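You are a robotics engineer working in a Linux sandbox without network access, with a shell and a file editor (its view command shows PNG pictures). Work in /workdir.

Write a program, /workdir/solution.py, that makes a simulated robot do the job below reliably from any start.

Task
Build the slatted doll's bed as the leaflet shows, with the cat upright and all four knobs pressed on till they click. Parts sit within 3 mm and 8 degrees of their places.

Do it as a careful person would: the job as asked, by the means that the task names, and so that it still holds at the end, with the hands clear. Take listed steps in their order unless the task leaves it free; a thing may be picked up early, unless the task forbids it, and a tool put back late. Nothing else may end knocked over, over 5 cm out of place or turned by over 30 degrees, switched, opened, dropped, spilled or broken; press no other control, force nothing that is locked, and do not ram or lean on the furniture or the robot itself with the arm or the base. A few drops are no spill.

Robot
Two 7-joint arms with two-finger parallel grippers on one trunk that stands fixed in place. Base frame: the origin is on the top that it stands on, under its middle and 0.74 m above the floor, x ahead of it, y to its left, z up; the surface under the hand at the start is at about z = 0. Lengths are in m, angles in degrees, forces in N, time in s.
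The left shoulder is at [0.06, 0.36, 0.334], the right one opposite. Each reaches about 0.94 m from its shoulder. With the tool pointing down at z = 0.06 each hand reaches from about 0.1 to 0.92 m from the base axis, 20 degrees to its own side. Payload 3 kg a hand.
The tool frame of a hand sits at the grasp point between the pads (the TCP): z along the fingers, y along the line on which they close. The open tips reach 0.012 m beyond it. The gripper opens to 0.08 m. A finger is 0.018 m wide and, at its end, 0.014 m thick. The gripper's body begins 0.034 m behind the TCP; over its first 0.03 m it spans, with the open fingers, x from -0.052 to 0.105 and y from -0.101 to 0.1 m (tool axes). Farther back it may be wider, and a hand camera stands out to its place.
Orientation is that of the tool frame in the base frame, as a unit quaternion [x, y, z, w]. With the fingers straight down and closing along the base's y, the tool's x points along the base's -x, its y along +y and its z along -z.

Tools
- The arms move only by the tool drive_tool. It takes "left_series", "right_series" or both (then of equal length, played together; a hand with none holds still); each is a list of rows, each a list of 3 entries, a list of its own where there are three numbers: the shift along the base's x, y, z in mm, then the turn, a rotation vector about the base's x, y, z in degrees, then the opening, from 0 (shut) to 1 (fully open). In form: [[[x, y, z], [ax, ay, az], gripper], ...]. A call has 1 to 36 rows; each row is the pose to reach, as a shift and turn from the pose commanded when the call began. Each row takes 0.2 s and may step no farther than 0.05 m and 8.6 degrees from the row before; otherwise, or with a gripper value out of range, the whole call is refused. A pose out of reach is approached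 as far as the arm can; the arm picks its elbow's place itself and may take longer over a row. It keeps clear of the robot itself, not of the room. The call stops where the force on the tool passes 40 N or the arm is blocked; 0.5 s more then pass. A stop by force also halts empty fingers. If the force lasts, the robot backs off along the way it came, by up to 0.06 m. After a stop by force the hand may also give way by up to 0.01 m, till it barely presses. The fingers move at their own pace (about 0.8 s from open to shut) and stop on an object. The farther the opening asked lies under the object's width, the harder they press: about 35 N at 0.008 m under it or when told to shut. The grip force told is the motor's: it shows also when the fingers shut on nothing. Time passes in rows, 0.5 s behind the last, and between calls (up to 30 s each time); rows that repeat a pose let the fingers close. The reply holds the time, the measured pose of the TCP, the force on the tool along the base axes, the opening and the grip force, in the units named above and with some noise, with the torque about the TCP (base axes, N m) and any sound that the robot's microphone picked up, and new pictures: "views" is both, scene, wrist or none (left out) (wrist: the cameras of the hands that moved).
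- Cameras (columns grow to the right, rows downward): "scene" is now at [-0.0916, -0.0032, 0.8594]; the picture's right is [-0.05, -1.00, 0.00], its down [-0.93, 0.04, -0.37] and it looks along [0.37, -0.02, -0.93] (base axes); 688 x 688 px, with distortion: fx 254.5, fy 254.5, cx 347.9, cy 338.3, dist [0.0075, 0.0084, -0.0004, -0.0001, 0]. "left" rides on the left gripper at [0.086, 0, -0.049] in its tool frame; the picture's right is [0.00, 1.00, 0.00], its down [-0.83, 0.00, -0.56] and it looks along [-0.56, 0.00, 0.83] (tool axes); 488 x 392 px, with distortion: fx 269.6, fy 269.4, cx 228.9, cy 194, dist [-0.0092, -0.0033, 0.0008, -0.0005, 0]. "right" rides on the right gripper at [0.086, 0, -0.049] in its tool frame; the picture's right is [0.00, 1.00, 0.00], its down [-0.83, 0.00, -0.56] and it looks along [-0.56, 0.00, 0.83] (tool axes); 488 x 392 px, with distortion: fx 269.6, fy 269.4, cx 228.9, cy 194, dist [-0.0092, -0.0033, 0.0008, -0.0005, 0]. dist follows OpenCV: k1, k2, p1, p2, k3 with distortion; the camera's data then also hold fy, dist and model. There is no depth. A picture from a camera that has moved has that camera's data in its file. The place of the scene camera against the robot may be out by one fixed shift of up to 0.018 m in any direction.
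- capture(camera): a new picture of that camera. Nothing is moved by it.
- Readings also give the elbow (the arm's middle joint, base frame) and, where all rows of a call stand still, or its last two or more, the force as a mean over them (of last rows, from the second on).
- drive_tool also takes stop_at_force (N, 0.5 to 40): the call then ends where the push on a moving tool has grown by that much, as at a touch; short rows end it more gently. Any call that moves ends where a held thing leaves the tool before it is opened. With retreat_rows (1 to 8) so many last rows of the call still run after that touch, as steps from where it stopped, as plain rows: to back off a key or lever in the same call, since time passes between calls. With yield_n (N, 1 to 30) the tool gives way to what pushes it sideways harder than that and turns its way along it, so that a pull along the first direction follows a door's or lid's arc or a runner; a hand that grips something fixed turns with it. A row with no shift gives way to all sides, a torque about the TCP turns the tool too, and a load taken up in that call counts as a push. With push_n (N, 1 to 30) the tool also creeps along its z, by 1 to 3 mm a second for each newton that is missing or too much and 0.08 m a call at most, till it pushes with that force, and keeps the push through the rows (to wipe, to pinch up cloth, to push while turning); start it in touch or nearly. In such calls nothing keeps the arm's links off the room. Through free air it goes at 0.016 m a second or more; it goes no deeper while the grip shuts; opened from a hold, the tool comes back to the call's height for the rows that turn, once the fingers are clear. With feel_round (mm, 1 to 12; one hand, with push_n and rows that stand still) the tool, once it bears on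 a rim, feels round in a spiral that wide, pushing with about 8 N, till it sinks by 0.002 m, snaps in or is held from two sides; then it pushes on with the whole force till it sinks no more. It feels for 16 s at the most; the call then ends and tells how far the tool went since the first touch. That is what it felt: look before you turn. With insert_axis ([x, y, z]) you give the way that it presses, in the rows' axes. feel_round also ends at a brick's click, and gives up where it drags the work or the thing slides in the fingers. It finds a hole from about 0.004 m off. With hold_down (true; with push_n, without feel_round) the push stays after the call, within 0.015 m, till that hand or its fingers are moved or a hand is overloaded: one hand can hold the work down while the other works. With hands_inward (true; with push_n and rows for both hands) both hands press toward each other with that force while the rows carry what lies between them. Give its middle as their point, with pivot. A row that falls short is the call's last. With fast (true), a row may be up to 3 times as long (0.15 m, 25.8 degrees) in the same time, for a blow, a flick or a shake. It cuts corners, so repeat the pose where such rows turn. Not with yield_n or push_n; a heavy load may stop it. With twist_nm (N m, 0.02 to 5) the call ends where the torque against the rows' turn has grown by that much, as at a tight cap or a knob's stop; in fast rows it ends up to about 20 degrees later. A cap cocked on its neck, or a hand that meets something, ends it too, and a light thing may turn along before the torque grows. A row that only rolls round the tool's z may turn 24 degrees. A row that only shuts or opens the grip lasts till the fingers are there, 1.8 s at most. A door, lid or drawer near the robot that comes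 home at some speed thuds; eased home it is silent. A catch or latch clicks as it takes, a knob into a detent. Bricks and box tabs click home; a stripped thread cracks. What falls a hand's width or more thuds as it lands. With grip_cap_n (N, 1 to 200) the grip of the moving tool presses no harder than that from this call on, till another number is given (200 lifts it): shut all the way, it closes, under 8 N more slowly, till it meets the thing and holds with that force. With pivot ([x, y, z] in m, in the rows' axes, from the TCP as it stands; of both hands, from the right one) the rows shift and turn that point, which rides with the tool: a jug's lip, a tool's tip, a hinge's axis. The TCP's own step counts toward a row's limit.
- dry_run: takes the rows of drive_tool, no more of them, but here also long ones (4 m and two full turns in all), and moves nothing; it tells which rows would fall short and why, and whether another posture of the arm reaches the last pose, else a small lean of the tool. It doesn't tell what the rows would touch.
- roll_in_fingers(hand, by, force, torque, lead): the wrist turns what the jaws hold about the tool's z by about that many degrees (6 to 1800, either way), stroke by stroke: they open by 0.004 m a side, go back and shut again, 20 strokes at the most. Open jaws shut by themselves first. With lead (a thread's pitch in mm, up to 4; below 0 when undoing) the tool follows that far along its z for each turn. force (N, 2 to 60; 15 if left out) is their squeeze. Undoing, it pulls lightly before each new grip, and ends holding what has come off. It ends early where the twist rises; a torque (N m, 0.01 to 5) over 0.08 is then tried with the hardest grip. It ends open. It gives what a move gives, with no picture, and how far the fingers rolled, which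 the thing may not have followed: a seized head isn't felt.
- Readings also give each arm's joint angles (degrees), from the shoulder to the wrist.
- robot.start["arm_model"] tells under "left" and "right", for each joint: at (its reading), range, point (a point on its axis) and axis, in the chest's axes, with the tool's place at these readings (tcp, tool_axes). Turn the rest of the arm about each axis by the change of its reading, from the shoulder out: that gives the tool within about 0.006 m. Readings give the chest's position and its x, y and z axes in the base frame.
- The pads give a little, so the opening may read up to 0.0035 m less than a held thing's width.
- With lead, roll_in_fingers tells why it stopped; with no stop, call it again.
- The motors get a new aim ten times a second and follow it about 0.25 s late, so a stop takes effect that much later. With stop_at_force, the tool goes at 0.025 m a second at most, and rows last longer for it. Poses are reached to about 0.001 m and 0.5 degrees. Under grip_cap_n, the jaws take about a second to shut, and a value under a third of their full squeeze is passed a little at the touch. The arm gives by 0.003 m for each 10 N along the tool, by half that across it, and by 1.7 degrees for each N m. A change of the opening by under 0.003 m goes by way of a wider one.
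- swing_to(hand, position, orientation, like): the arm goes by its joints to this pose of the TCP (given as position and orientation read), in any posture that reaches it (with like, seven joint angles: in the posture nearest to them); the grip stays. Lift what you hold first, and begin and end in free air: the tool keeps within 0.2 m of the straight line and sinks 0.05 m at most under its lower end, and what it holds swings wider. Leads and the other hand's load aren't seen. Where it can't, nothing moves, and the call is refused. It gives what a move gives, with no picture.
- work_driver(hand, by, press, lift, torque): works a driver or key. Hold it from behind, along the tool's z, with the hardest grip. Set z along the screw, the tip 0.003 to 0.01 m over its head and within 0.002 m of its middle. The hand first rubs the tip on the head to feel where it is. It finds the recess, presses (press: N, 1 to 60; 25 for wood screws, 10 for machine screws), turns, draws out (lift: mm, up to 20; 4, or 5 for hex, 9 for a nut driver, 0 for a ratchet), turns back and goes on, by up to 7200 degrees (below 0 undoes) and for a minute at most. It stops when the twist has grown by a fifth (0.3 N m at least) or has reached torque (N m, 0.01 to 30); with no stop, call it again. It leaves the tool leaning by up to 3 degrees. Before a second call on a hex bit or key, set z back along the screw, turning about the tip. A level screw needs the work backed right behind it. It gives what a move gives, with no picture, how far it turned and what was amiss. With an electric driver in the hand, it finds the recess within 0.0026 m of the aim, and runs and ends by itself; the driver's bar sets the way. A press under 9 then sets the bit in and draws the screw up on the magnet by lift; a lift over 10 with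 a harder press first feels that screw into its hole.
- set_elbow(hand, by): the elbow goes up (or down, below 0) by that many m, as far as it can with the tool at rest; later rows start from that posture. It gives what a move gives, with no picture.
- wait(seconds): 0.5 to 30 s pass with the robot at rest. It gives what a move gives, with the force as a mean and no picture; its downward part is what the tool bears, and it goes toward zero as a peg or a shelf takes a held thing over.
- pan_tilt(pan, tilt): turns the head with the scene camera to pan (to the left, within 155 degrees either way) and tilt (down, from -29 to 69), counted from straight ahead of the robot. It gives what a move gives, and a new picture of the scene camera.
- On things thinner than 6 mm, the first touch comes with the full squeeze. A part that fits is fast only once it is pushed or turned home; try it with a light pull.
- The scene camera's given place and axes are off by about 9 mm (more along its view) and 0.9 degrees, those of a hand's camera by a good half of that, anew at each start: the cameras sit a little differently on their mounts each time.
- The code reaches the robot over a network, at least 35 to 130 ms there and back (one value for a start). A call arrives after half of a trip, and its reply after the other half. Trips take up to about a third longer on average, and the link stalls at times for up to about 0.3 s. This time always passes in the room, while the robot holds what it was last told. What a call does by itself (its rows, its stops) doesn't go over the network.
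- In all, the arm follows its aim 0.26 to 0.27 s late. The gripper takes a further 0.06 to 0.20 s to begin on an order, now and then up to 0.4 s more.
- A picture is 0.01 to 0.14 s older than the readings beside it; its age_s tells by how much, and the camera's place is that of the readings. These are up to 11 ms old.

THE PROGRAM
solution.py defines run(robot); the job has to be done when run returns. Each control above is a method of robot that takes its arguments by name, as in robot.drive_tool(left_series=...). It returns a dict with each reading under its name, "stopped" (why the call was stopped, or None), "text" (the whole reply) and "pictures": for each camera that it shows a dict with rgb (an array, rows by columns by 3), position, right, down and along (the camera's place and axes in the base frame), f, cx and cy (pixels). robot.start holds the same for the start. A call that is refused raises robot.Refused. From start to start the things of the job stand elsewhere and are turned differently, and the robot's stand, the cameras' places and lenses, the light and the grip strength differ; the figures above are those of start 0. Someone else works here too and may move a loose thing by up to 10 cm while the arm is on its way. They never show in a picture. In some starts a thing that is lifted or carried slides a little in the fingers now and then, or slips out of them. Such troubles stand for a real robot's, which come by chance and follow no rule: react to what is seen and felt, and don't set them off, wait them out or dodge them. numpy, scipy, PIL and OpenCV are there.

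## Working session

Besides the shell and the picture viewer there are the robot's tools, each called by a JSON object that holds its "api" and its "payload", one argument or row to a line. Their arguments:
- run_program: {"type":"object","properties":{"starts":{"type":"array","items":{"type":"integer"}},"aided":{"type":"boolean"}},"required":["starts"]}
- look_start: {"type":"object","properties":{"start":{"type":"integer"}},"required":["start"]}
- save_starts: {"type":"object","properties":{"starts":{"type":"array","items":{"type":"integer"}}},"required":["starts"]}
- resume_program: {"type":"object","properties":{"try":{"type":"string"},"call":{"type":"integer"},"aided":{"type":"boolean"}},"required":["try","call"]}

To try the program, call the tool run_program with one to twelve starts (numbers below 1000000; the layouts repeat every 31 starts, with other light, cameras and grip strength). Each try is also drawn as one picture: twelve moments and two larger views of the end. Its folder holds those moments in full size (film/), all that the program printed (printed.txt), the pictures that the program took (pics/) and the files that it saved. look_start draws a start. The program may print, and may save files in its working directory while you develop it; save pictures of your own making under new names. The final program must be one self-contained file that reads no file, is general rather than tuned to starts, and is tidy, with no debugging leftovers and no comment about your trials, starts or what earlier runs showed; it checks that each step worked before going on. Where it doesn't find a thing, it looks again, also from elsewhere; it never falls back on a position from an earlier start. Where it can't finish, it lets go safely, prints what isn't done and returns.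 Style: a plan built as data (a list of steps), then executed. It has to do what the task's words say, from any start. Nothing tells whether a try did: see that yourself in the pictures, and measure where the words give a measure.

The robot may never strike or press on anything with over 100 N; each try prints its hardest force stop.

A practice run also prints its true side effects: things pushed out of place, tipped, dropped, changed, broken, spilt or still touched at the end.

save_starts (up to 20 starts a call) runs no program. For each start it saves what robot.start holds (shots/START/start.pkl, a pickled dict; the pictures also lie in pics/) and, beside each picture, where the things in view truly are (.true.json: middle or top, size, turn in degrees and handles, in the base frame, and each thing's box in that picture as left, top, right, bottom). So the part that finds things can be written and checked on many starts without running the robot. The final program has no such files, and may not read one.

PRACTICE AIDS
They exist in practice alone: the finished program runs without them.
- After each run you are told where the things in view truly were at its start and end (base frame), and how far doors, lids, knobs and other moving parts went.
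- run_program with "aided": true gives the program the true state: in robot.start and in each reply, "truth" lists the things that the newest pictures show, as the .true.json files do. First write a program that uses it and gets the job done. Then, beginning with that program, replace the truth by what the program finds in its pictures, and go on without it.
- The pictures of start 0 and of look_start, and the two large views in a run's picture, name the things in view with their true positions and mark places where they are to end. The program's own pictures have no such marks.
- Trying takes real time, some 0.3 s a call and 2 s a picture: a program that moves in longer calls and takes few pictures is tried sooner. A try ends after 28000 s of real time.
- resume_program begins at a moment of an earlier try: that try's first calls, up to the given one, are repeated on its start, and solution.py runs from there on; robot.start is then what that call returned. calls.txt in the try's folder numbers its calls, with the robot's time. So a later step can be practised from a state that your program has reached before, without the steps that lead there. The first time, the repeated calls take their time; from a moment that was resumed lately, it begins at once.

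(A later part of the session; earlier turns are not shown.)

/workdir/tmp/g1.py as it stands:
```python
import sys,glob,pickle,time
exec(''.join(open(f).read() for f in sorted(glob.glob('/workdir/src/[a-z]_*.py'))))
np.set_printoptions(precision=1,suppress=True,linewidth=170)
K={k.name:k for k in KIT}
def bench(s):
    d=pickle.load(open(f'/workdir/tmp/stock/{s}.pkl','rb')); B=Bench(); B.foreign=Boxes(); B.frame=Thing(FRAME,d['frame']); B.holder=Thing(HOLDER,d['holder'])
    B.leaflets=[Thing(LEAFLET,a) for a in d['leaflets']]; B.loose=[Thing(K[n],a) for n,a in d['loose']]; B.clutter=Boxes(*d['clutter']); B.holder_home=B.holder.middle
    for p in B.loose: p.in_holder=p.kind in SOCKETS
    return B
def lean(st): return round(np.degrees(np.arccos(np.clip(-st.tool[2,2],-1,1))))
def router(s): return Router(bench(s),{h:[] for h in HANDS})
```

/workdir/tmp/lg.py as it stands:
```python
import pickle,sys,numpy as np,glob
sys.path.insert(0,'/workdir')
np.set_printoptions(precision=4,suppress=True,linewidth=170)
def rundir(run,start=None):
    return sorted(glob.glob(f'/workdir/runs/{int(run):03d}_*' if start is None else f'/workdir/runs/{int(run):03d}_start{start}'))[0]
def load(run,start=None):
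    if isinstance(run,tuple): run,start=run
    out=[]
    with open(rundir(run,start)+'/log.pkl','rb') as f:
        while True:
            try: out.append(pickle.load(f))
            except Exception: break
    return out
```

```bash
cd /workdir && cat src/j_bench.py src/k_grasp.py
```

```text
# ---------------------------------------------------------------- what is known of the work top

KIT = {PANEL: 1, TALL_POST: 2, SLAT: 4, HEAD_RAIL: 1, LATH: 5, FOOT_RAIL: 1, SHORT_POST: 2, CAP: 2, BALL: 2}
UNSEEN = box((-400, -2000, 0), (1200, 2000, 150)) + box((500, -2000, 0), (1200, 2000, 290))
SEATED_SPREAD = (0.0005, 0.001, 0.003, 0.03, 0.005, 0.005)
LEVEL_TOLERANCE = 0.0028


def is_within(point, region):
    return bool(((region[0] < point[:2]) & (point[:2] < region[1])).all())


class Thing:
    """A thing at a pose. One that stands in a socket of the holder can't be turned much against it. A loose part
    is free once it is known not to get shut in. A held one has an origin, and is askew if it sits badly in the hand."""

    def __init__(self, kind, at, in_holder=False):
        self.kind, self.at, self.in_holder = kind, at, in_holder
        self.is_free, self.is_askew, self.origin = False, False, None

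    def followed(self, views, blockers, reach):
        """Its pose as the pictures show it, if it is still about where it was, and how well they bear that out."""
        can_turn = self.kind is PANEL or not self.in_holder
        return follow(views, self.kind, self.at, blockers, reach, 4.0 * can_turn, EXPECTED)

    @property
    def boxes(self):
        return self.kind.shape.boxes.moved(self.at)

    @property
    def middle(self):
        return apply(self.at, self.kind.shape.middle)


class Bench:
    """The frame with the parts built into it (posed in its axes), the loose parts, those that are missed, and all
    else on the table: clutter, which may yet turn out to be a part, and what is foreign to the job."""

    def __init__(self):
        self.frame, self.holder, self.holder_home, self.leaflets = None, None, None, []
        self.built, self.loose, self.missed, self.clutter, self.foreign = [], [], [], Boxes(), UNSEEN

    def things(self):
        return [thing for thing in [self.frame, self.holder] + self.leaflets + self.loose + self.built if thing]

    def known(self, *left_out):
        def boxes(things):
            return joined(thing.boxes for thing in things if thing and thing not in left_out)

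        standing = boxes([self.frame, self.holder] + self.leaflets + self.loose)
        return standing + boxes(self.built).moved(self.frame.at) if self.frame else standing

    def obstacles(self, *left_out):
        return self.known(*left_out) + self.clutter + self.foreign

    def riders(self, thing):
        """A thing and the parts that go along when it is slid."""
        if thing is self.frame:
            return [thing] + self.built + [part for part in self.loose if rest_height(part.kind, part.at) > 0.03]
        return [thing] + [part for part in self.loose if part.in_holder and thing is self.holder]

    def is_covered(self, part):
        """Whether something reaches over a loose part, so that lifting it would lift that too."""
        others = self.known(part)
        lifted = part.boxes.moved([shift(z=height) for height in (0.01, 0.02, 0.03, 0.04)])
        return gaps(lifted, others[gaps(others, part.boxes) > 0]).min() < -0.001

    def slid(self, thing, offset):
        """The bench as it would be with a thing slid over the table."""
        def then(other):
            return Thing(other.kind, shift(*offset) @ other.at, other.in_holder) if other in self.riders(thing) else other

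        bench = copy.copy(self)
        bench.frame, bench.holder, bench.loose = then(self.frame), then(self.holder), [then(part) for part in self.loose]
        return bench

    def parts(self, kind):
        return [part for part in self.loose if part.kind is kind]

    def open_seats(self, step):
        return [seat for seat in step.seats if all(part.at is not seat for part in self.built)]

    def lacking(self, kind):
        return KIT[kind] - sum(part.kind is kind for part in self.built + self.loose)

    def is_complete(self):
        return not any(self.lacking(kind) for kind in KIT)

    def miss(self, part):
        self.loose.remove(part)
        self.missed.append(part)

    def find_holder(self, views):
        """The holder is taken the way round in which its sockets hold the most."""
        def filled(at):
            return sum(paint_share(views, kind, at @ socket, Boxes())[0] for kind in SOCKETS for socket in SOCKETS[kind])

        guesses = sum(proposals(views, HOLDER, HOLDER.rests[0], WHOLE_TABLE, self.known(), 3), [])
        if guesses:
            at = max(guesses, key=filled)
            content = joined(kind.shape.boxes.moved(at @ socket) for kind in SOCKETS for socket in SOCKETS[kind])
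            at, score = follow(views, HOLDER, at, self.known() + content, 0.012, 5.0)
            print('holder', round(score, 2), round(filled(at), 1)) if VERBOSE else 0  #DEV
            self.holder = Thing(HOLDER, at) if score > 0.3 else None
            self.holder_home = apply(at, HOLDER.shape.middle)

    def find_in_holder(self, views):
        expected = [Thing(kind, self.holder.at @ socket, True) for kind in SOCKETS for socket in SOCKETS[kind] if self.holder]
        for part in expected:
            others = self.known() + joined(other.boxes for other in expected if other is not part)
            if self.lacking(part.kind) and all(np.linalg.norm(part.middle - o.middle) > 0.02 for o in self.loose):
                at, score = part.followed(views, others, 0.003)
                print(part.kind.name, round(score, 2), (at - part.at)[:2, 3] * 1e3) if VERBOSE else 0  #DEV
                if score > LIKELY:
                    self.loose.append(Thing(part.kind, at, True))

    def find_loose(self, views, kind, region=WHOLE_TABLE):
        """Adds the parts of a kind that are lacking, as far as the pictures show them."""
        if self.lacking(kind):
            found = find(views, kind, self.known() + self.foreign, region, self.lacking(kind))
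            print(kind.name, [(round(float(s), 2), round(a[2, 2])) for s, a in found]) if VERBOSE else 0  #DEV
            self.loose += [Thing(kind, at) for _, at in found]

    def find_fallen(self, views, kind, region):
        """The same from pictures taken all round a region, in which parts may also lie on other things."""
        while self.lacking(kind):
            blockers = self.known() + self.foreign
            found = find(views, kind, blockers, region, least=0.0)
            found += [part.followed(views, blockers, 0.004)[::-1] for part in self.missed if part.kind is kind
                      and is_within(part.middle, region) and gaps(kind.shape.cores.moved(part.at), blockers).min() > -0.003]
            if all(score < 0.7 for score, _ in found):
                same_paint = self.known(*(thing for thing in self.things() if thing.kind.paint != kind.paint))
                found.append(find_tumbled(views, kind, blockers, same_paint, region))
            score, at = max(found, key=lambda item: item[0])
            note("  fallen", kind.name, np.round([s for s, _ in found], 2), "" if at is None else (apply(at, kind.shape.middle).round(3), at[2, :3].round(2)))  #DEV
            if score < LIKELY:
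                return
            self.loose.append(Thing(kind, at))

    def fit_at_seat(self, views, part, spread, trust=EXPECTED):
        """A built part's pose in these pictures, how sure that is, and how far its corners are off their level."""
        shape, seat, blockers = part.kind.shape, self.frame.at @ part.at, self.known(part)
        upright = pose(apply(seat, shape.middle), seat[:3, [1, 2, 0]])
        starts = (seat, search(views, shape, seat, blockers, 0.008, 3.0, plane=upright)[0])
        at, score = max((follow_freely(views, part.kind, start, blockers, spread, trust) for start in starts),
                        key=lambda found: found[1])
        note(" | %.2f" % score, (apply(inverse(seat) @ at, shape.middle) / MM - shape.middle / MM).round(1), "%.1f" % (np.abs(apply(at - seat, shape.corners)[:, 2]).max() / MM), end="")  #DEV
        return at, score, np.abs(apply(at - seat, shape.corners)[:, 2]).max()

    def find_seated(self, views, step):
        """Counts a part as built in that was lacking, or taken for loose, but sits in one of a step's open seats."""
        for seat in () if step.joint.clicks else self.open_seats(step):
            part, at, rest = Thing(step.kind, seat), self.frame.at @ seat, copy.copy(self)
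            rest.loose = [other for other in self.loose if other.kind is not step.kind
                          or np.linalg.norm(other.middle - apply(at, step.kind.shape.middle)) > 0.02]
            some = best_views(views, step.kind, at, rest.known()) if rest.lacking(step.kind) else []
            if len(some) > 1:
                note("\n  seated?", step.kind.name, end="")  #DEV
                _, score, off = rest.fit_at_seat(some, part, SEATED_SPREAD, UNEXPECTED)
                if score > 0.5 and off < LEVEL_TOLERANCE:
                    self.loose, self.built = rest.loose, self.built + [part]

    def update(self, views, region):
        """Brings up to date what these pictures show of a region. Parts that are no longer there are missed."""
        for thing in filter(None, [self.frame, self.holder] + self.loose):
            others = self.known(thing)
            painted, shown = paint_share(views, thing.kind, thing.at, others)
            if shown < 1.5 or not is_within(thing.middle, region):
                continue
            at, score = thing.followed(views, others, 0.004)
            if score > LIKELY:
                change = at @ inverse(thing.at)
                for rider in self.riders(thing) if thing is self.holder else [thing]:
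                    rider.at = change @ rider.at
            elif thing.kind not in KIT:
                note("  moved", thing.kind.name, round(score, 2))  #DEV
                self.find_again(views, thing, region)
            elif score < 0.3 and painted < 0.5 and thing in self.loose:
                note("  gone", thing.kind.name, round(score, 2), thing.middle.round(3))  #DEV
                self.miss(thing)
        self.find_in_holder(views)

    def find_again(self, views, thing, region):
        """Finds the frame or the holder after it was moved, taking it that it wasn't turned end for end."""
        others = joined(other.boxes for other in self.leaflets + self.loose if not other.in_holder)
        for _, at in find(views, thing.kind, others, region, least=0.3):
            thing.at = at if (at[:2, 0] @ thing.at[:2, 0]) > 0 else at @ turn("z", 180)
            if thing is self.holder:
                self.loose = [part for part in self.loose if not part.in_holder]

    def sort_clutter(self):
        """Forgets the clutter that has turned out to be a part. Once all parts are known, the rest is foreign."""
        self.clutter = self.clutter[gaps(self.clutter, joined(part.boxes for part in self.loose)) > 0]
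        if self.is_complete():
            self.clutter, self.foreign, self.missed = Boxes(), self.foreign + self.clutter, []

    def take_stock(self, views):
        self.leaflets, self.foreign = [Thing(LEAFLET, at) for at in find_leaflets(views)], Boxes()
        self.find_holder(views)
        self.find_in_holder(views)
        for kind in KIT:
            self.find_loose(views, kind)
        parts = joined(part.boxes for part in self.loose + [self.frame])
        self.leaflets = [leaflet for leaflet in self.leaflets if gaps(leaflet.boxes, parts).min() > -0.01]
        self.clutter = find_clutter(views, self.known())
        self.sort_clutter()


# ---------------------------------------------------------------- choosing grips

HOLDS = {LATH: ((0, 0), (0, 2)), SLAT: ((0, 0), (0, 1)), PANEL: ((0, 0), (0, 2)), TALL_POST: ((1, 0),),
         SHORT_POST: ((1, 0),), HEAD_RAIL: ((0, 0), (0, 2)), FOOT_RAIL: ((0, 0), (0, 2)), BALL: ((1, 0),), CAP: ((0, 0),)}
ROUND_CONTACT = {BALL: box((-13, -2, 19), (13, 2, 23)), CAP: box((-12, -2, 0), (12, 2, 14.2))}
STEEPEST_LEAN = 66.0
FINGER_GAPS = (0.008, 0.005, 0.003, 0.0017)


class Grips:
    """Ways to hold a part: the tool's poses in its axes, the widths between the pads, and how poor each hold is."""

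    def __init__(self, tools, widths, costs):
        self.tools, self.widths, self.costs = np.reshape(tools, (-1, 4, 4)), np.atleast_1d(widths), np.atleast_1d(costs)

    def __add__(self, other):
        return Grips(*(np.concatenate([getattr(self, name), getattr(other, name)]) for name in ("tools", "widths", "costs")))


def face_grips(kind, piece, axis):
    """The grips that close on one piece of a part along one of its axes."""
    contact = ROUND_CONTACT.get(kind, kind.shape.boxes[piece])
    middle, half, plane = contact.where[0, :3, 3], contact.half[0], [k for k in range(3) if k != axis]
    lines = []
    for k in range(3):
        step = np.clip(half[k] / 6, 0.0015, 0.008)
        count = int((half[k] + 0.006) / step) if k in plane else 0
        lines.append(np.arange(-count, count + 1) * step)
    spots = np.stack(np.meshgrid(*lines), -1).reshape(-1, 3)
    closing, first = np.eye(3)[axis], -np.eye(3)[plane[1]]
    tools, overlaps, offsets = [], [], []
    for spin in axes_about(axis, np.radians(np.arange(0, 360, 15))):
        axes = spin @ np.array([np.cross(closing, first), closing, first]).T
        pad = (PAD - PAD_MIDDLE) @ axes.T
        touch = np.clip((half[plane] - np.abs(spots[:, None, plane] + pad[:, plane])) / MM + 0.5, 0, 1).prod(2)
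        tools += [pose(middle + spot - axes @ PAD_MIDDLE, axes) for spot in spots]
        overlaps.append(touch.sum(1))
        offsets.append(np.linalg.norm(touch @ pad, axis=1) / np.maximum(touch.sum(1), 1))
    tools, overlap, offset = np.array(tools), np.concatenate(overlaps), np.concatenate(offsets)
    share = overlap / overlap.max()
    keep = share > 0.36
    keep[keep] = room_at(tools[keep], PALM, kind.shape.boxes, 0.004) > 0.002
    aside = np.linalg.norm((tools[:, :3, 3] + tools[:, :3, :3] @ PAD_MIDDLE)[:, :2], axis=1)
    costs = 5 * (1 - share) ** 2 + 40 * np.maximum(0, 0.52 - share) + (offset / 0.008) ** 2 + aside / 0.01 + 2.0 * (axis != 0)
    return Grips(tools[keep], np.full(keep.sum(), 2 * half[axis]), costs[keep])


@functools.cache
def grips_of(kind):
    faces = [face_grips(kind, piece, axis) for piece, axis in HOLDS[kind]]
    return sum(faces[1:], faces[0])


@functools.cache
def rough_grips_of(kind):
    """The same, and for bars the grips across two edges: good enough to carry a part to a better place."""
    grips, shape = grips_of(kind), kind.shape
    if kind.alike == ROUND or kind is PANEL:
        return grips
    faces = face_grips(kind, *HOLDS[kind][0])
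    pads = faces.tools[:, :3, 3] + faces.tools[:, :3, :3] @ PAD_MIDDLE - shape.middle
    centred = np.linalg.norm(np.delete(pads, shape.long_axis, 1), axis=1) < 0.004
    for cant in (-45, -28, 28, 45):
        tools = shape.rolled(cant) @ faces.tools[centred]
        grips += Grips(tools, np.ptp(shape.corners @ tools[:, :3, 1].T, axis=0) - 0.001, faces.costs[centred] + 4)
    return grips


def press_grips(part):
    """Poses, in a lying part's axes, at which the shut fingertips bear on its top."""
    body = part.boxes[part.boxes.half.prod(1).argmax()]
    top = np.append(body.where[0, :2, 3], apply(part.at, part.kind.shape.corners)[:, 2].max())
    tools, costs = [], []
    for yaw, lean, roll in itertools.product(range(0, 360, 15), (0, 15, -15, 30, -30, 45), (0, 12, -12, 24, -24)):
        axes = turn("z", yaw) @ turn("y", lean) @ turn("x", roll) @ DOWN
        tips = apply(axes, CORNERS * [0.009, 0.0145, 0] + [0, 0, 0.012])
        tools.append(inverse(part.at) @ shift(*top - tips[tips[:, 2] < tips[:, 2].min() + 1e-4].mean(0)) @ axes)
        costs.append(2.0 * (lean != 0) + 2.0 * (roll != 0))
    return Grips(tools, np.zeros(len(tools)), costs)


class Stance:
    """How an arm meets a part at a pose: the tool's pose, the grip, the part's width and how much wider it is
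    for being canted, the jaws' opening, and the posture above."""

    def __init__(self, hand, at, tool, grip, width, excess, opening, above, rise):
        self.hand, self.at, self.tool, self.grip, self.width = hand, at, tool, grip, width
        self.excess, self.opening, self.above, self.rise = excess, opening, above, rise


class Site:
    """A pose at which one arm is to take up or set down a part, and what each grip costs there.

    The costs start as low guesses, one for each grip, each turn that leaves the part alike and each cant: an angle
    by which the closing pads roll a lying part about its length. They are made exact as they come into question.
    """

    def __init__(self, arm, kind, at, grips, least_rise, ease, banned=(), cants=(0,)):
        self.arm, self.kind, self.grips, self.least_rise, self.ease = arm, kind, grips, least_rise, ease
        rolls = np.array([kind.shape.rolled(cant) for cant in cants] * kind.alike)
        self.turns = np.repeat(at @ kind.likenesses, len(cants), 0)
        self.tools = self.turns @ rolls @ grips.tools[:, None]
        cants = np.radians(np.abs(np.tile(cants, kind.alike)))
        self.excess = grips.widths[:, None] * (0.8 * np.sin(cants) + np.cos(cants) - 1)
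        self.top = apply(at, kind.shape.corners)[:, 2].max()
        self.costs = np.full(self.tools.shape[:2], np.inf)
        self.openings, self.stances = np.zeros(self.costs.shape), {}
        lean = np.degrees(np.arccos(np.clip(-self.tools[..., 2, 2], -1, 1)))
        slope = np.abs(self.tools[..., 2, :3])
        lowest = self.tools[..., 2, 3] - slope @ [0.009, 0.02, 0.012] - slope[..., 1] * grips.widths[:, None] / 2
        usable = (lean < STEEPEST_LEAN) & (slope[..., 1] < 0.6) & (lowest > 0.0012)
        usable &= from_shoulder(arm.hand, self.tools) > LEAST_REACH
        extra = ((lean / 25) ** 2 + 12 * slope[..., 1] + (cants / 0.17) ** 2
                 + np.maximum(0, CROWDED - from_shoulder(OTHER[arm.hand], self.tools)) / 0.015)
        self.family = np.full(self.costs.shape, -1)
        keys = np.concatenate([self.tools[usable][:, :3, 1:3].reshape(-1, 6) * 20, self.tools[usable][:, :3, 3] / 0.06
                               - apply(at, kind.shape.middle) / 0.06], 1)
        self.family[usable] = np.unique(keys.round().astype(int), axis=0, return_inverse=True)[1].ravel()
        self.efforts = np.full(self.family.max() + 1, np.inf)
        for k in range(len(self.efforts)):
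            members = self.family == k
            tool = self.tools[members][(grips.costs[:, None] + 0 * lean)[members].argmin()]
            if not any(distance < 0.05 and angle < 8 for distance, angle in (apart(tool, other) for other in banned)):
                self.efforts[k] = strain(postures(arm.hand, tool, 6.0)).min(initial=np.inf)
                self.costs[members] = self.efforts[k] + extra[members]

    def rises(self, tools):
        return np.maximum(self.least_rise, self.top + 0.03 - tools[..., 2, 3])

    def check_room(self, cells):
        """Finds the widest opening that is free on the way down, for several grips at once."""
        tools, widths = self.tools[cells], self.grips.widths[cells[0]] + self.excess[cells]
        sweep = np.repeat(tools[:, None], 4, 1)
        sweep[..., 2, 3] += self.rises(tools)[:, None] * [0, 0.2, 0.55, 1]
        around = self.arm.things[self.arm.things.where[:, 2, 3] > -0.1] + self.arm.foreign + PEDESTALS
        free = np.minimum(room_at(sweep, PALM + WRIST.grown(0.005), self.arm.things, 0.013) - 0.002,
                          room_at(sweep, PALM + WRIST, self.arm.body, 0.013) - BODY_MARGIN + 0.004)
        best = np.full(len(tools), -1.0)
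        for gap, width in itertools.product(FINGER_GAPS, np.unique(widths)):
            some = (widths == width) & (free > 0) & (best < min(gap, self.ease)) & (width + 2 * gap <= 0.08)
            if some.any():
                room = room_at(sweep[some], finger_boxes(width + 2 * gap), around, 0.013)
                least = np.minimum(np.minimum(room, gap), free[some])
                better = np.nonzero(some)[0][least > best[some]]
                self.openings[cells[0][better], cells[1][better]] = width + 2 * gap
                best[some] = np.maximum(best[some], least)
        self.costs[cells] += np.where(best > 0.2 * self.ease, 4 * np.maximum(0, 1 - best / self.ease) ** 2, np.inf)

    def check_arm(self, cell):
        """Finds the arm's postures for one grip. Their strain counts for the grips that are much the same, too."""
        tool, rise, family = self.tools[cell], float(self.rises(self.tools[cell])), self.family[cell]
        joints = self.arm.posture(tool, limit=22.0)[0]
        column = None if joints is None else self.arm.column(tool, joints, (0, 0, rise))
        more = np.inf if column is None else max(0, strain(np.array(column)).max() - self.efforts[family])
        self.costs[self.family == family] += more
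        self.efforts[family] += more
        if column is not None:
            self.stances[cell] = Stance(self.arm.hand, self.turns[cell[1]], tool, self.grips.tools[cell[0]],
                                        self.grips.widths[cell[0]], self.excess[cell], self.openings[cell], column[-1], rise)


def best_stances(sites, limit=30.0, extra=0.0):
    """The cost of the best grip that serves at all these sites, and its stance at each; or no stances."""
    grips = sites[0].grips
    while True:
        totals = grips.costs + extra + sum(site.costs.min(1) for site in sites)
        order = np.argsort(totals)[:min(40, (totals < limit).sum())]
        if not len(order):
            return np.inf, None
        cells = [(int(order[0]), int(site.costs[order[0]].argmin())) for site in sites]
        rough = next((site for site, cell in zip(sites, cells) if not site.openings[cell]), None)
        unsure = next(((site, cell) for site, cell in zip(sites, cells) if cell not in site.stances), None)
        if rough:
            turns = rough.costs[order].argmin(1)
            new = rough.openings[order, turns] == 0
            rough.check_room((order[new], turns[new]))
        elif unsure:
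            unsure[0].check_arm(unsure[1])
        else:
            return float(totals[order[0]]), [site.stances[cell] for site, cell in zip(sites, cells)]
```

```bash
cd /workdir && cat src/l_eyes.py src/g_rig.py
```

```text
# ---------------------------------------------------------------- moving about and looking

SURVEY = {"left": ((0.37, 0.1, 0, 15), (0.37, 0.4, 0, 15), (0.37, 0.7, 0, 15),
                   (0.28, 0.85, 180, 22), (0.28, 0.55, 180, 22), (0.28, 0.25, 180, 22)),
          "right": ((0.37, -0.5, 0, 15), (0.37, -0.2, 0, 15),
                    (0.28, -0.05, 180, 22), (0.28, -0.35, 180, 22), (0.28, -0.62, 180, 22))}


class Mover:
    """Takes the arms about among what is known, one at a time, and looks at things."""

    def __init__(self, robot):
        self.rig, self.bench = Rig(robot), Bench()
        self.held, self.random = dict.fromkeys(HANDS), np.random.default_rng(0)

    def load(self, hand):
        return self.held[hand].boxes if self.held[hand] else Boxes()

    def arm(self, hand):
        other = OTHER[hand]
        return Arm(hand, self.bench.obstacles(), self.rig.boxes(other) + self.load(other).moved(self.rig.tool(other)),
                   self.rig.width(hand), self.load(hand))

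    def lone_arm(self, hand):
        """The arm as it will stand once the other is parked."""
        return Arm(hand, self.bench.obstacles(), parked_boxes(OTHER[hand]), self.rig.width(hand), self.load(hand))

    def is_parked(self, hand):
        return np.abs(self.rig.joints(hand) - PARKED).max() < 8

    def travel(self, hand, joints, tool=None):
        """Goes to a posture on a free way; where the robot refuses one way, or gets no nearer on it, on another."""
        rig, setbacks = self.rig, 0
        tool = tool_pose(hand, joints) if tool is None else tool

        def way_left():
            distance, angle = apart(rig.tool(hand), tool)
            return max(distance, 0.003 * angle)

        least = way_left()
        while setbacks < 5:
            way = self.arm(hand).way(rig.joints(hand), joints, self.random, setbacks % 2)
            if way is None:
                break
            with contextlib.suppress(Refusal):
                if all(rig.swing(hand, posture) for posture in way[:-1]):
                    rig.swing(hand, joints, tool)
            if way_left() < 0.006:
                return
            note(" short%.0f" % (way_left() / MM), end="")  #DEV
            setbacks += way_left() > least - 0.01
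            least = min(least, way_left())
        raise Unreached(f"there is no free way for the {hand} arm")

    def park(self, hand):
        if not self.is_parked(hand):
            self.travel(hand, PARKED)

    def look(self, hand, target, distance, azimuths, lean=15.0):
        """A picture of a point from about such a place, or from the next best that the arm gets to; or None."""
        arm, options = self.lone_arm(hand), []
        for azimuth, turned, leaned, farther in itertools.product(
                np.atleast_1d(azimuths), (0, 25, -25, 50, -50), (0, 12, -12, 25, -25), (0, 0.05, 0.11)):
            tool = camera_pose(target, distance + farther, azimuth + turned, lean + leaned)
            options.append((abs(turned) / 15 + abs(leaned) / 10 + farther / 0.03, tool))
        costs, tools = (np.array(values) for values in zip(*options))
        free = (np.minimum(*arm.hand_room(tools)) > 0.018) & (from_shoulder(OTHER[hand], tools) > CROWDED)
        blockers = arm.foreign + PEDESTALS + self.bench.known()[gaps(self.bench.known(), Boxes(shift(*target), (0, 0, 0))) > 0.004]
        ranked = []
        for cost, tool in sorted(zip(costs[free], tools[free]), key=lambda item: item[0]):
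            if len(ranked) >= 4 and cost > sorted(item[0] for item in ranked)[1]:
                break
            joints, effort = arm.posture(tool, limit=7.0)
            if joints is not None and not hidden(np.array([target]), (tool @ MOUNT)[:3, 3], blockers)[0]:
                ranked.append((cost + effort + np.abs(joints - self.rig.joints(hand)).max() / 90, joints))
        for _, joints in sorted(ranked, key=lambda item: item[0])[:4]:
            with contextlib.suppress(Unreached):
                self.park(OTHER[hand])
                self.travel(hand, joints)
                return self.rig.view(hand)
            note(" nolook", end="")  #DEV
        return None

    def look_round(self, hand, target, distance, azimuths, lean):
        """Pictures of a point from these sides: by this hand, or by the other where it can't get there."""
        views = {azimuth: self.look(hand, target, distance, azimuth, lean) for azimuth in azimuths}
        views = [view or self.look(OTHER[hand], target, distance, azimuth, lean) for azimuth, view in views.items()]
        return [view for view in views if view]

    def look_over(self):
        """Pictures of the whole table."""
        views = [self.look(hand, (x, y, 0), 0.42 / np.cos(np.radians(lean)), azimuth, lean)
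                 for hand in HANDS for x, y, azimuth, lean in SURVEY[hand]]
        return [view for view in views if view]

    def survey(self):
        """Looks the whole table over, calibrates both cameras on the frame, and takes stock of the parts."""
        rig, bench = self.rig, self.bench
        for hand in HANDS:
            rig.slide(hand, (0, 0, max(0.001, 0.37 - rig.tool(hand)[2, 3])), 0.04)
        views = self.look_over()
        found = find(views, FRAME, Boxes(), least=0.2)
        if not found:
            raise Trouble("the frame is nowhere to be seen")
        frame = calibrate(views, found[0][1], Boxes())[0]
        middle = apply(frame, (0, 0, FRAME_TOP * MM))
        close = [self.look(hand, middle, distance, azimuth, lean) for hand in HANDS[::-1]
                 for azimuth, distance, lean in ((0, 0.25, 12), (90, 0.21, 28), (180, 0.25, 12), (270, 0.21, 28))]
        views += [view for view in close if view]
        frame = calibrate(views, frame, Boxes())[0]
        frame = max((track_frame(views[-6:], at, Boxes()) for at in (frame, frame @ turn("z", 180))),
                    key=lambda found: found[1])[0]
        frame, agreement = calibrate(views, frame, Boxes())
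        note("calibrated", round(agreement, 2), sum(view is not None for view in close), rig.reading["t"])  #DEV
        bench.frame = Thing(FRAME, frame)
        bench.take_stock(views)
        if not bench.is_complete():
            note("lacking", {k.name: bench.lacking(k) for k in KIT if bench.lacking(k)})  #DEV
            self.review(HANDS[0], bench.frame.middle)

    def inspect(self, hand, point, distance):
        """Looks at the surroundings of a point from all sides, and brings what is known of them up to date."""
        bench, target = self.bench, np.append(np.clip(point[:2], *WHOLE_TABLE), 0.025)
        views = (self.look_round(hand, target, distance, (180, 0), 15.0)
                 + self.look_round(hand, target, 0.85 * distance, (-45, 45, 135, -135), 35.0))
        region = np.clip(target[:2] + np.array([[-0.75], [0.75]]) * distance, *WHOLE_TABLE)
        bench.update(views, region)
        for step in PLAN:
            bench.find_seated(views, step)
        for kind in KIT if views else ():
            bench.find_fallen(views, kind, region)
        bench.sort_clutter()

    def review(self, hand, point):
        """Inspects a place. While parts are lacking it looks again: over the whole table, then closely where parts
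        were missed, at the frame and the holder, and at what it took for clutter."""
        bench = self.bench
        self.inspect(hand, point, 0.32)
        if not bench.is_complete():
            note("  whole table")  #DEV
            views = self.look_over()
            bench.update(views, WHOLE_TABLE)
            for kind in KIT:
                bench.find_loose(views, kind)
            bench.sort_clutter()
        patches = sorted(bench.clutter.where[:, :3, 3], key=lambda patch: np.linalg.norm(patch - point))[:3]
        for spot in [thing.middle for thing in bench.missed[-2:] + [bench.frame, bench.holder] if thing] + patches:
            if not bench.is_complete():
                self.inspect(hand, spot, 0.26)


# ---------------------------------------------------------------- driving the robot

class Dropped(Trouble):
    """What a hand held has left it."""


class Unreached(Trouble):
    """An arm did not get to a pose."""


class Refusal(Unreached):
    """The robot would not carry out a call."""


class Rig:
    """The robot's calls, with the last readings and what each hand holds."""

    def __init__(self, robot):
        self.robot, self.reading = robot, robot.start
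        self.jaws = {hand: min(self.width(hand), 0.08) for hand in HANDS}
        self.holding, self.sounds = dict.fromkeys(HANDS), []
        self.cameras = {hand: Camera() for hand in HANDS}

    def tool(self, hand):
        return pose(self.reading[f"{hand}_position"], Rotation.from_quat(self.reading[f"{hand}_orientation"]).as_matrix())

    def joints(self, hand):
        return np.array(self.reading[f"{hand}_joint angles"], float)

    def width(self, hand):
        return float(self.reading[f"{hand}_grip_width"])

    def force(self, hand):
        return np.array(self.reading[f"{hand}_ft_force"], float)

    def boxes(self, hand):
        return arm_boxes(hand, self.joints(hand)) + hand_boxes(self.width(hand)).moved(self.tool(hand))

    def has_clicked(self):
        """Whether a knob has clicked home since the sounds were cleared, and no knob has popped off after that."""
        return [sound for sound in ["pop"] + self.sounds if sound != "thud"][-1] != "pop"

    def ask(self, name, **arguments):
        try:
            return getattr(self.robot, name)(**arguments)
        except self.robot.Refused as refusal:
            raise Refusal(f"{name} was refused: {refusal}") from None

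    def call(self, name, **arguments):
        """Makes a call that moves the robot; tells why it was stopped, if it was."""
        self.reading = self.ask(name, **arguments)
        for line in self.reading["text"].splitlines():
            self.sounds += re.findall(r"snap|click|pop|thud", line) if line.startswith("heard") else []
        for hand, width in self.holding.items():
            if width is not None and self.width(hand) < width - max(0.003, 0.25 * width):
                self.holding[hand] = None
                raise Dropped(hand)
        return self.reading["stopped"]

    def view(self, hand):
        body = MAST + PEDESTALS + self.boxes(OTHER[hand]) + finger_boxes(self.width(hand)).moved(self.tool(hand))
        return View(self.robot.capture(camera=hand)["pictures"][hand], self.cameras[hand], self.tool(hand), body)

    def swing_to(self, hand, tool, like):
        stopped = self.call("swing_to", hand=hand, position=tool[:3, 3].tolist(),
                            orientation=Rotation.from_matrix(tool[:3, :3]).as_quat().tolist(), like=like.tolist())
        if stopped or apart(self.tool(hand), tool)[0] > 0.006:
            raise Unreached(f"the {hand} arm did not get there ({stopped})")

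    def swing(self, hand, joints, tool=None):
        """Turns all joints evenly, in pieces short enough for the tool to go nearly straight. Close to the robot's
        body swings are refused: there it goes on by rows, in which the arm picks its own posture, and gives False."""
        rows = np.linspace(self.joints(hand), joints, 17)
        tools = link_poses(hand, rows)[:, 6]
        tools[-1] = tools[-1] if tool is None else tool
        for end in (16, 8, 4, 2):
            points = tools[:end + 1, :3, 3]
            bow = np.linalg.norm(points - np.linspace(points[0], points[-1], end + 1), axis=1).max()
            if bow < 0.12 and points[:, 2].min() > min(points[0, 2], points[-1, 2]) - 0.03:
                try:
                    self.swing_to(hand, tools[end], rows[end])
                    return end == 16 or self.swing(hand, joints, tool)
                except Refusal:
                    if np.abs(rows[end] - rows[0]).max() < 40:
                        break
        if not any(self.lead(hand, tools[2:end + 1:2]) for end in (16, 8, 4)):
            raise Refusal(f"the {hand} arm can't go that way")
        return False

    def lead(self, hand, tools, pace=0.025):
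        """Leads the tool through poses by rows, if a dry run finds them all in reach. Tells whether it did."""
        way = [self.tool(hand)]
        for tool in tools:
            distance, angle = apart(way[-1], tool)
            count = int(max(distance / pace, angle / 6)) + 1
            way += [between(way[-1], tool, k / count) for k in range(1, count + 1)]
        shifts, turns = zip(*(difference(way[0], tool) for tool in way[1:] + way[-1:]))
        if len(way) > 36 or np.linalg.norm(turns, axis=1).max() > 170:
            return False
        if "fall short" in self.ask("dry_run", **self.series(hand, shifts, turns))["text"]:
            return False
        note(" lead", end="")  #DEV
        stopped = self.rows(hand, shifts, turns)
        if apart(self.tool(hand), way[-1])[0] > 0.006:
            raise Unreached(f"the {hand} arm did not get there ({stopped})")
        return True

    def place_tool(self, hand, tool):
        """Goes to a pose close by: by a swing, which ends more exactly, or else by rows."""
        try:
            self.swing_to(hand, tool, self.joints(hand))
        except Refusal:
            if not self.lead(hand, [tool], 0.01):
                raise

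    def series(self, hand, shifts, turns):
        return {f"{hand}_series": [[(np.asarray(step) / MM).tolist(), np.asarray(spin, float).tolist(), self.jaws[hand] / 0.08]
                                   for step, spin in zip(shifts, turns)]}

    def rows(self, hand, shifts, turns=None, **options):
        """Plays shifts (m) and turns (degrees) from the pose at hand; tells why they were stopped, if they were."""
        turns = np.zeros((len(shifts), 3)) if turns is None else turns
        return self.call("drive_tool", **self.series(hand, shifts, turns), **options)

    def slide(self, hand, offset, pace=0.012, **options):
        """Goes straight by an offset, at a pace in m per row."""
        count = int(np.clip(np.ceil(np.linalg.norm(offset) / pace), 1, 35))
        return self.rows(hand, np.outer(np.minimum(np.arange(1, count + 2) / count, 1), offset), **options)

    def set_jaws(self, hand, opening):
        self.jaws[hand] = float(np.clip(opening, 0, 0.08))
        if opening > 0:
            self.holding[hand] = None
        self.rows(hand, np.zeros((1, 3)))
```

```bash
cd /workdir && cat tmp/m8.py tmp/m6.py tmp/r1.py; grep -n "slat" runs/034_start9330/log.txt | tail -40 | cut -c1-260
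```

```text
from g1 import *
np.set_printoptions(precision=3,suppress=True,linewidth=200)
B=bench(5); R=Router(B,{h:[] for h in HANDS}).after(PLAN[:4]); B=R.bench; step=PLAN[4]
a,p=B.parts(SHORT_POST); B.loose.remove(a); B.built.append(Thing(SHORT_POST,step.seats[1])); R=Router(B,R.banned)
for h in HANDS:
    c,st=best_stances([R.at_seat(h,step,step.seats[0])],40); print(h,c,st and lean(st[0]))
print(cost_of(R.relay(step,p,R)),cost_of(R.pluck(p)))
for pl in R.resting_places(p):
    print(pl.middle,pl.at[:3,2],[round(best_stances([R.at_rest(h,p),R.at_rest(h,pl,p)],40)[0],1) for h in HANDS],cost_of(R.straight(step,pl,step.seats[:1],p)))
m=R.way_out(step); print(m.__dict__)
B.loose.remove(m.part); st=m.source; held=Thing(m.part.kind,inverse(st.grip)); held.origin=m.part
print(st.hand,lean(st),st.tool[:3,:3],st.width)
m2=Router(B,R.banned).onward(st.hand,held,st.width,None); print(m2 and m2.__dict__)
R=Router(B,R.banned); grips=Grips(inverse(held.at), st.width, 0.0)
for place in R.resting_places(held)[9:13]:
    rolls = [place.at @ held.kind.shape.rolled(cant) for cant in (0, -28, 28, -45, 45)]
    at = min(rolls, key=lambda at: round(abs((at @ grips.tools[0])[2, 1]), 1))
    print(place.middle,(at@grips.tools[0])[2,:3], [ (at@turn('z',90*k)@grips.tools[0])[2,:3] for k in range(4)])
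from g1 import *
from lg import rundir
def benchrun(run,s):
    d=pickle.load(open(rundir(run,s)+'/stock.pkl','rb')); B=Bench(); B.foreign=Boxes(); B.frame=Thing(FRAME,d['frame']); B.holder=Thing(HOLDER,d['holder'])
    B.leaflets=[Thing(LEAFLET,a) for a in d['leaflets']]; B.loose=[Thing(K[n],a) for n,a in d['loose']]; B.clutter=Boxes(*d['clutter']); B.holder_home=B.holder.middle
    for p in B.loose: p.in_holder=p.kind in SOCKETS
    return B
if __name__=='__main__':
  for s,off in ((30,(0,0,0)),(3109,(.015,-.026,0))):
    B=benchrun(29,s); B=B.slid(B.holder,np.array(off)); R=Router(B,{h:[] for h in HANDS}).after(PLAN[:5]); p=R.bench.parts(PANEL)[0]
    c,st=best_stances([R.at_rest('right',p),R.at_seat('right',PLAN[5],PLAN[5].seats[0])],40)
    print(s,c,[(x.above.round(),lean(x)) for x in st])
    load=PANEL.shape.boxes.moved(inverse(st[0].grip))
    A=Arm('right',R.bench.obstacles(p),parked_boxes('left'),.006,load)
    for x in st:
        L=A.ladder(x.above); print(' room',round(A.room(x.above)*1e3,1),[(tool_pose('right',q)[:3,3].round(2).tolist(),q.round().tolist()) for q in L[::3]+L[-1:]],len(L))
    t=time.time(); w=A.way(st[0].above,st[1].above,np.random.default_rng(0)); print(w and len(w),time.time()-t)


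np.set_printoptions(suppress=True, linewidth=200)
def dump(b):
    import pickle
    B = b.bench
    pickle.dump(dict(frame=B.frame.at, holder=B.holder and B.holder.at, leaflets=[l.at for l in B.leaflets], loose=[(p.kind.name, p.at) for p in B.loose], clutter=((B.clutter+B.foreign).where, (B.clutter+B.foreign).half), cams={h: (c.mount_error, c.tints) for h, c in b.rig.cameras.items()}), open('stock.pkl', 'wb'))
60:slat [-117.   14.] r 786 c3.3 seen 0.69 p0.93 s0.9 [ 2.4 -3.3] seen 0.66 p0.85 s0.6 [-2.1 -0.5] w-0.7  Fz -0.1 | frame 0.98 [-1.   0.1] 0.16 hand 0.74/0.30 > [-0.8 -0.8 16. ] feel 7 [ 2.9 -2.1 -0. ] 
62:slat [-117.   40.] r 833 c0.0 seen 0.76 p0.86 s0.9 [ 0.2 -3.2] seen 0.77 p0.91 s0.9 [2.7 2.2] w-0.6  Fz -0.8 | frame 0.94 [ 0.3 -0.1] 0.04 hand 0.59/0.82 > [-0.2  0.4 -0.1] 
64:slat [-117.  -14.] r 870 c0.1 seen 0.62 p0.92 s0.9 [-0.5 -2.9] seen 0.77 p0.94 s0.9 [3.5 2.8] w-0.4  Fz 0.0 | frame 0.94 [-0.5  0.1] 0.17 hand 0.77/0.76 > [ 0.4 -0.3  0.1] 
66:slat [-117.  -40.] r 906 c0.5 seen 0.77 p0.80 s0.9 [-0.3 -2.1] seen 0.81 p0.93 s0.9 [2. 2.] w-0.4  Fz 0.2
69:  seated? slat | 0.24 [-0.2  6.5 -5.4] 5.4  fallen slat [0.16 0.89] (array([0.281, 0.267, 0.027]), array([0.01, 1.  , 0.  ]))
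71:slat pluck r 945 c0.3 seen 0.63 p0.93 s1.0 [-0.3 -4.2] seen 0.80 p0.94 s1.0 [-0.4  4.5] w-0.5 
72: ! Misplaced('no hand can bring a slat to its seat') 968.6 [0.276 0.215 0.07 ]
75:  seated? slat | 0.24 [-0.2  6.4  0.8] 0.9
76:  seated? head rail | 0.13 [0.3 3.2 7. ] 8.9  fallen slat [0.38 0.57] (array([ 0.434, -0.183,  0.017]), array([-0.99,  0.12,  0.  ]))
80: ! Misplaced('no hand can bring a slat to its seat') 1047.5 [ 0.376 -0.62   0.354]
82: ! Misplaced('no hand can bring a slat to its seat') 1067.4 [ 0.498 -0.16   0.2  ]
84: ! Misplaced('no hand can bring a slat to its seat') 1086.2 [ 0.452 -0.163  0.21 ]
86: ! Misplaced('no hand can bring a slat to its seat') 1105.5 [ 0.452 -0.163  0.211]
88: ! Misplaced('no hand can bring a slat to its seat') 1124.9 [ 0.452 -0.163  0.211]
90: ! Misplaced('no hand can bring a slat to its seat') 1144.3 [ 0.452 -0.163  0.21 ]
92: ! Misplaced('no hand can bring a slat to its seat') 1163.7 [ 0.452 -0.162  0.21 ]
94: ! Misplaced('no hand can bring a slat to its seat') 1183.1 [ 0.452 -0.162  0.211]
96: ! Misplaced('no hand can bring a slat to its seat') 1202.7 [ 0.452 -0.163  0.21 ]
98: ! Misplaced('no hand can bring a slat to its seat') 1222.1 [ 0.452 -0.163  0.21 ]
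100: ! Misplaced('no hand can bring a slat to its seat') 1241.4 [ 0.452 -0.162  0.21 ]
```

```bash
cd /workdir && cat src/d_shape.py && cat tmp/g1.py && sed -n 64,84p runs/034_start9330/log.txt | cut -c1-420
```

```text
# ---------------------------------------------------------------- shapes (given in mm, kept in m)

CORNERS = np.array(list(itertools.product((-1.0, 1.0), repeat=3)))
STAR = unit(np.concatenate([CORNERS, np.eye(3), -np.eye(3)]))


class Shape:
    """Convex pieces that give outlines, lines that show on faces, and boxes that take up room."""

    def __init__(self):
        self.hulls, self.lines, self.boxes, self.cores = [], [], Boxes(), Boxes()

    def corners(self):
        return np.concatenate([apply(at, CORNERS * half) for at, half in zip(self.boxes.where, self.boxes.half)])

    def middle(self):
        return (self.corners.min(0) + self.corners.max(0)) / 2

    def radius(self):
        return float(np.linalg.norm(self.corners - self.middle, axis=1).max())

    def long_axis(self):
        return int(np.ptp(self.corners, axis=0).argmax())

    def rolled(self, degrees):
        """The turn of the shape about its own length."""
        return shift(*self.middle) @ turn("xyz"[self.long_axis], degrees) @ shift(*-self.middle)

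    def room(self, low, high):
        self.boxes, self.cores = self.boxes + box(low, high), self.cores + box(low, high)
        return self

    def block(self, low, high, bevel=0.0):
        self.room(low, high)
        middle, half = self.boxes.where[-1, :3, 3], self.boxes.half[-1]
        inner = half - bevel * MM
        fan = unit([d for d in itertools.product((0, 1), repeat=3) if any(d)]) * bevel * MM
        self.hulls.append(middle + (CORNERS[:, None] * (inner + fan)).reshape(-1, 3))
        for k, s, t in itertools.product(range(3), (-1, 1), (-1, 1)):
            along, first, second = np.roll(np.eye(3), -k, 0) * [[1], [s], [t]]
            centre = middle + (first + second) * (inner + 0.707 * bevel * MM)
            self.lines.append((centre - along * inner, centre + along * inner, first, second))
        return self

    def lathe(self, profile):
        """A convex solid about z, given as (radius, height) pairs."""
        radius, height = np.array(profile, float).T
        widest = radius.max()
        self.room((-widest, -widest, height.min()), (widest, widest, height.max()))
        self.cores.half[-1] *= 0.65
        self.hulls.append(np.concatenate([circle(0, 0, z, r) for r, z in profile]) * MM)
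        return self

    def line(self, points, face, closed=False):
        points = np.array(points, float) * MM
        for a, b in zip(points, np.roll(points, -1, 0) if closed else points[1:]):
            self.lines.append((a, b, np.array(face, float), np.array(face, float)))
        return self

    def edges(self, eye, focal, spacing=3.0):
        """Points and directions along the edges that show from this eye, some pixels apart."""
        starts, ends = [np.zeros((0, 3))], [np.zeros((0, 3))]
        if self.lines:
            a, b, first, second = (np.array(v) for v in zip(*self.lines))
            to_eye = unit(eye - (a + b) / 2)
            shows = np.minimum((to_eye * first).sum(1), (to_eye * second).sum(1)) > 0.12
            starts.append(a[shows])
            ends.append(b[shows])
        for hull in self.hulls:
            ahead = unit(hull.mean(0) - eye)
            across = unit(np.cross(ahead, np.eye(3)[np.abs(ahead).argmin()]))
            seen = (hull - eye) @ np.array([across, np.cross(ahead, across), ahead]).T
            flat = seen[:, :2] / np.maximum(seen[:, 2:], 0.005) * 1000
            order = cv2.convexHull(flat.astype(np.float32), returnPoints=False)[:, 0]
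            starts.append(hull[order])
            ends.append(hull[np.roll(order, -1)])
        a, b = np.concatenate(starts), np.concatenate(ends)
        pixels = focal * np.linalg.norm(unit(b - eye) - unit(a - eye), axis=1)
        total = np.concatenate([[0], np.cumsum(pixels)])
        marks = np.arange(spacing / 2, total[-1], spacing)
        index = np.searchsorted(total, marks) - 1
        share = (marks - total[index]) / pixels[index]
        return a[index] + share[:, None] * (b - a)[index], unit(b - a)[index]


def circle(x, y, z, radius, count=24):
    angles = np.linspace(0, 2 * np.pi, count, endpoint=False)
    return np.stack([x + radius * np.cos(angles), y + radius * np.sin(angles), np.full(count, float(z))], 1)


def rectangle(x, y, z, half_x, half_y):
    return [(x + a * half_x, y + b * half_y, z) for a, b in ((-1, -1), (1, -1), (1, 1), (-1, 1))]


UP, UNDER = (0, 0, 1), (0, 0, -1)
FRAME_TOP = 50.0
POST_X, POST_Y = 117.0, 72.0
LATH_XS = (-80.0, -40.0, 0.0, 40.0, 80.0)
SLAT_YS = (-40.5, -13.5, 13.5, 40.5)


def frame_shape():
    """The bed frame on the table: x runs from the head to the foot."""
    shape, z = Shape(), FRAME_TOP
    for s, t in itertools.product((-1, 1), repeat=2):
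        x, y = s * POST_X, t * POST_Y
        shape.room((x - 13, y - 13, 0), (x + 13, y + 13, z)).line(rectangle(x, y, z, 6.5, 6.5), UP, True)
        shape.line([(x + 13 * s, y - 13 * t, z), (x + 13 * s, y + 13 * t, z), (x - 13 * s, y + 13 * t, z)], UP)
    for s in (-1, 1):
        shape.room((-104, s * POST_Y - 10, 24), (104, s * POST_Y + 10, z))
        shape.room((s * POST_X - 10, -59, 24), (s * POST_X + 10, 59, z))
        shape.line([(-104, s * 82, z), (104, s * 82, z)], UP)
        for x in (107, 127):
            shape.line([(s * x, -59, z), (s * x, 59, z)], UP)
        shape.line([(x + dx, s * y, z) for x in LATH_XS
                    for dx, y in ((-10.5, 62), (-10.5, 74), (10.5, 74), (10.5, 62))], UP)
    for y in SLAT_YS:
        shape.line(rectangle(-POST_X, y, z, 4.5, 10.5), UP, True)
    return shape.line(rectangle(POST_X, 0, z, 3.5, 52.5), UP, True)


def bar_shape(thick, long, high, bevel=1.0):
    return Shape().block((-thick / 2, -long / 2, 0), (thick / 2, long / 2, high), bevel)


def post_shape(shoulder):
    shape = Shape().block((-6, -6, 0), (6, 6, 16), 0.6).block((-11, -11, 15), (11, 11, shoulder), 1.0)
    return shape.lathe([(4, shoulder - 1), (4, shoulder + 23.6), (2.6, shoulder + 25.6)])


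def rail_shape(groove):
    shape = bar_shape(26.3, 176, 16.2, 1.2).line(rectangle(0, 0, 0, groove / 2, 54), UNDER, True)
    for y in (-POST_Y, POST_Y):
        shape.line(circle(0, y, 16.2, 4.7), UP, True).line(circle(0, y, 0, 4.7), UNDER, True)
    return shape


def ball_shape():
    angles = np.radians(np.linspace(-45, 89, 10))
    shape = Shape().lathe([(9.5, 0), (9.5, 12)]).lathe(list(zip(13 * np.cos(angles), 21 + 13 * np.sin(angles))))
    return shape.line(circle(0, 0, 0, 4.3), UNDER, True)


def cap_shape():
    return Shape().lathe([(12, 0), (12, 14.2), (7.7, 18.3)]).line(circle(0, 0, 0, 4.3), UNDER, True)


def holder_shape():
    shape = Shape().block((-104, -85.6, 0), (97, 85.6, 18), 1.5)
    for x in (26, 78):
        shape.line(rectangle(x, 62, 18, 7, 7), UP, True)
    return shape


def leaflet_shape():
    """A sheet that leans back, away from the robot, over its foot."""
    shape, sheet = Shape(), shift(x=-0.0965) @ turn("y", 27)
    lines = [[(0, -210, 301), (0, -210, 4), (0, 210, 4), (0, 210, 301)]]
    for points in lines + [[(0, -202, z), (0, 202, z)] for z in (101, 189)]:
        shape.line(apply(sheet, np.array(points) * MM) / MM, -sheet[:3, 0])
    shape.boxes = box((0, -210, 0), (60, 210, 301)).moved(sheet) + box((-20, -210, 0), (97, 210, 150))
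    return shape


class Kind:
    """A kind of thing: its shape and paint, in how many ways it is alike when turned about its z, and the
    tilts about its y and x in which it can rest on a level."""

    def __init__(self, name, shape, paint, alike=1, tilts=((0, 0),)):
        self.name, self.shape, self.paint, self.alike = name, shape, paint, alike
        self.likenesses = np.array([turn("z", 360 * k / alike) for k in range(alike)])
        points = np.concatenate(shape.hulls or [shape.corners])
        rests = [turn("y", about_y) @ turn("x", about_x) for about_y, about_x in tilts]
        self.rests = [shift(z=-apply(rest, points)[:, 2].min()) @ rest for rest in rests]


ROUND = 24
FRAME = Kind("frame", frame_shape(), "orange")
HOLDER = Kind("holder", holder_shape(), "brown")
LEAFLET = Kind("leaflet", leaflet_shape(), None)
LATH = Kind("lath", bar_shape(20, 147, 12), "pale", 2, ((0, 0), (90, 0), (0, 90)))
SLAT = Kind("slat", bar_shape(8, 20, 108), "orange", 2, ((0, 0), (90, 0), (0, 90)))
PANEL = Kind("panel", bar_shape(6, 104, 68), "purple", 2, ((0, 0), (90, 0)))
TALL_POST = Kind("tall post", post_shape(100), "orange", 4, ((0, 0), (90, 0)))
SHORT_POST = Kind("short post", post_shape(60), "orange", 4, ((0, 0), (90, 0)))
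HEAD_RAIL = Kind("head rail", rail_shape(10), "orange", 2, ((0, 0), (90, 0), (180, 0), (0, 90)))
FOOT_RAIL = Kind("foot rail", rail_shape(8), "white", 2, ((0, 0), (90, 0), (180, 0), (0, 90)))
BALL = Kind("ball knob", ball_shape(), "white", ROUND, ((0, 0), (80.4, 0)))
CAP = Kind("flat knob", cap_shape(), "pink", ROUND, ((0, 0), (90, 0), (180, 0)))
SOCKETS = {TALL_POST: [shift(x * MM, 0.062, 0.006) for x in (-78, -26)],
           SLAT: [shift(x * MM, 0, 0.006) for x in (-78, -26, 26, 78)],
           PANEL: [shift(0, -0.063, 0.006) @ turn("z", 90)]}
import sys,glob,pickle,time
exec(''.join(open(f).read() for f in sorted(glob.glob('/workdir/src/[a-z]_*.py'))))
np.set_printoptions(precision=1,suppress=True,linewidth=170)
K={k.name:k for k in KIT}
def bench(s):
    d=pickle.load(open(f'/workdir/tmp/stock/{s}.pkl','rb')); B=Bench(); B.foreign=Boxes(); B.frame=Thing(FRAME,d['frame']); B.holder=Thing(HOLDER,d['holder'])
    B.leaflets=[Thing(LEAFLET,a) for a in d['leaflets']]; B.loose=[Thing(K[n],a) for n,a in d['loose']]; B.clutter=Boxes(*d['clutter']); B.holder_home=B.holder.middle
    for p in B.loose: p.in_holder=p.kind in SOCKETS
    return B
def lean(st): return round(np.degrees(np.arccos(np.clip(-st.tool[2,2],-1,1))))
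def router(s): return Router(bench(s),{h:[] for h in HANDS})
slat [-117.  -14.] r 870 c0.1 seen 0.62 p0.92 s0.9 [-0.5 -2.9] seen 0.77 p0.94 s0.9 [3.5 2.8] w-0.4  Fz 0.0 | frame 0.94 [-0.5  0.1] 0.17 hand 0.77/0.76 > [ 0.4 -0.3  0.1] 
 CHECK frame 0.94 | 0.79 [-0.   0.  -2.2] 2.2 | 0.66 [-0.1  0.7 -1.9] 2.0 | 0.64 [ 0.  -0.8 -1.9] 2.0
slat [-117.  -40.] r 906 c0.5 seen 0.77 p0.80 s0.9 [-0.3 -2.1] seen 0.81 p0.93 s0.9 [2. 2.] w-0.4  Fz 0.2
 ! Dropped('right') 926.1 [0.26  0.122 0.24 ]

  seated? slat | 0.24 [-0.2  6.5 -5.4] 5.4  fallen slat [0.16 0.89] (array([0.281, 0.267, 0.027]), array([0.01, 1.  , 0.  ]))

slat pluck r 945 c0.3 seen 0.63 p0.93 s1.0 [-0.3 -4.2] seen 0.80 p0.94 s1.0 [-0.4  4.5] w-0.5 
 ! Misplaced('no hand can bring a slat to its seat') 968.6 [0.276 0.215 0.07 ]
  gone head rail 0.25 [ 0.421 -0.176  0.008]

  seated? slat | 0.24 [-0.2  6.4  0.8] 0.9
  seated? head rail | 0.13 [0.3 3.2 7. ] 8.9  fallen slat [0.38 0.57] (array([ 0.434, -0.183,  0.017]), array([-0.99,  0.12,  0.  ]))
  fallen head rail [0.3 0. ] (array([ 0.419, -0.26 ,  0.008]), array([-0.,  0., -1.]))
  whole table

 ! Misplaced('no hand can bring a slat to its seat') 1047.5 [ 0.376 -0.62   0.354]

 ! Misplaced('no hand can bring a slat to its seat') 1067.4 [ 0.498 -0.16   0.2  ]

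 ! Misplaced('no hand can bring a slat to its seat') 1086.2 [ 0.452 -0.163  0.21 ]
```

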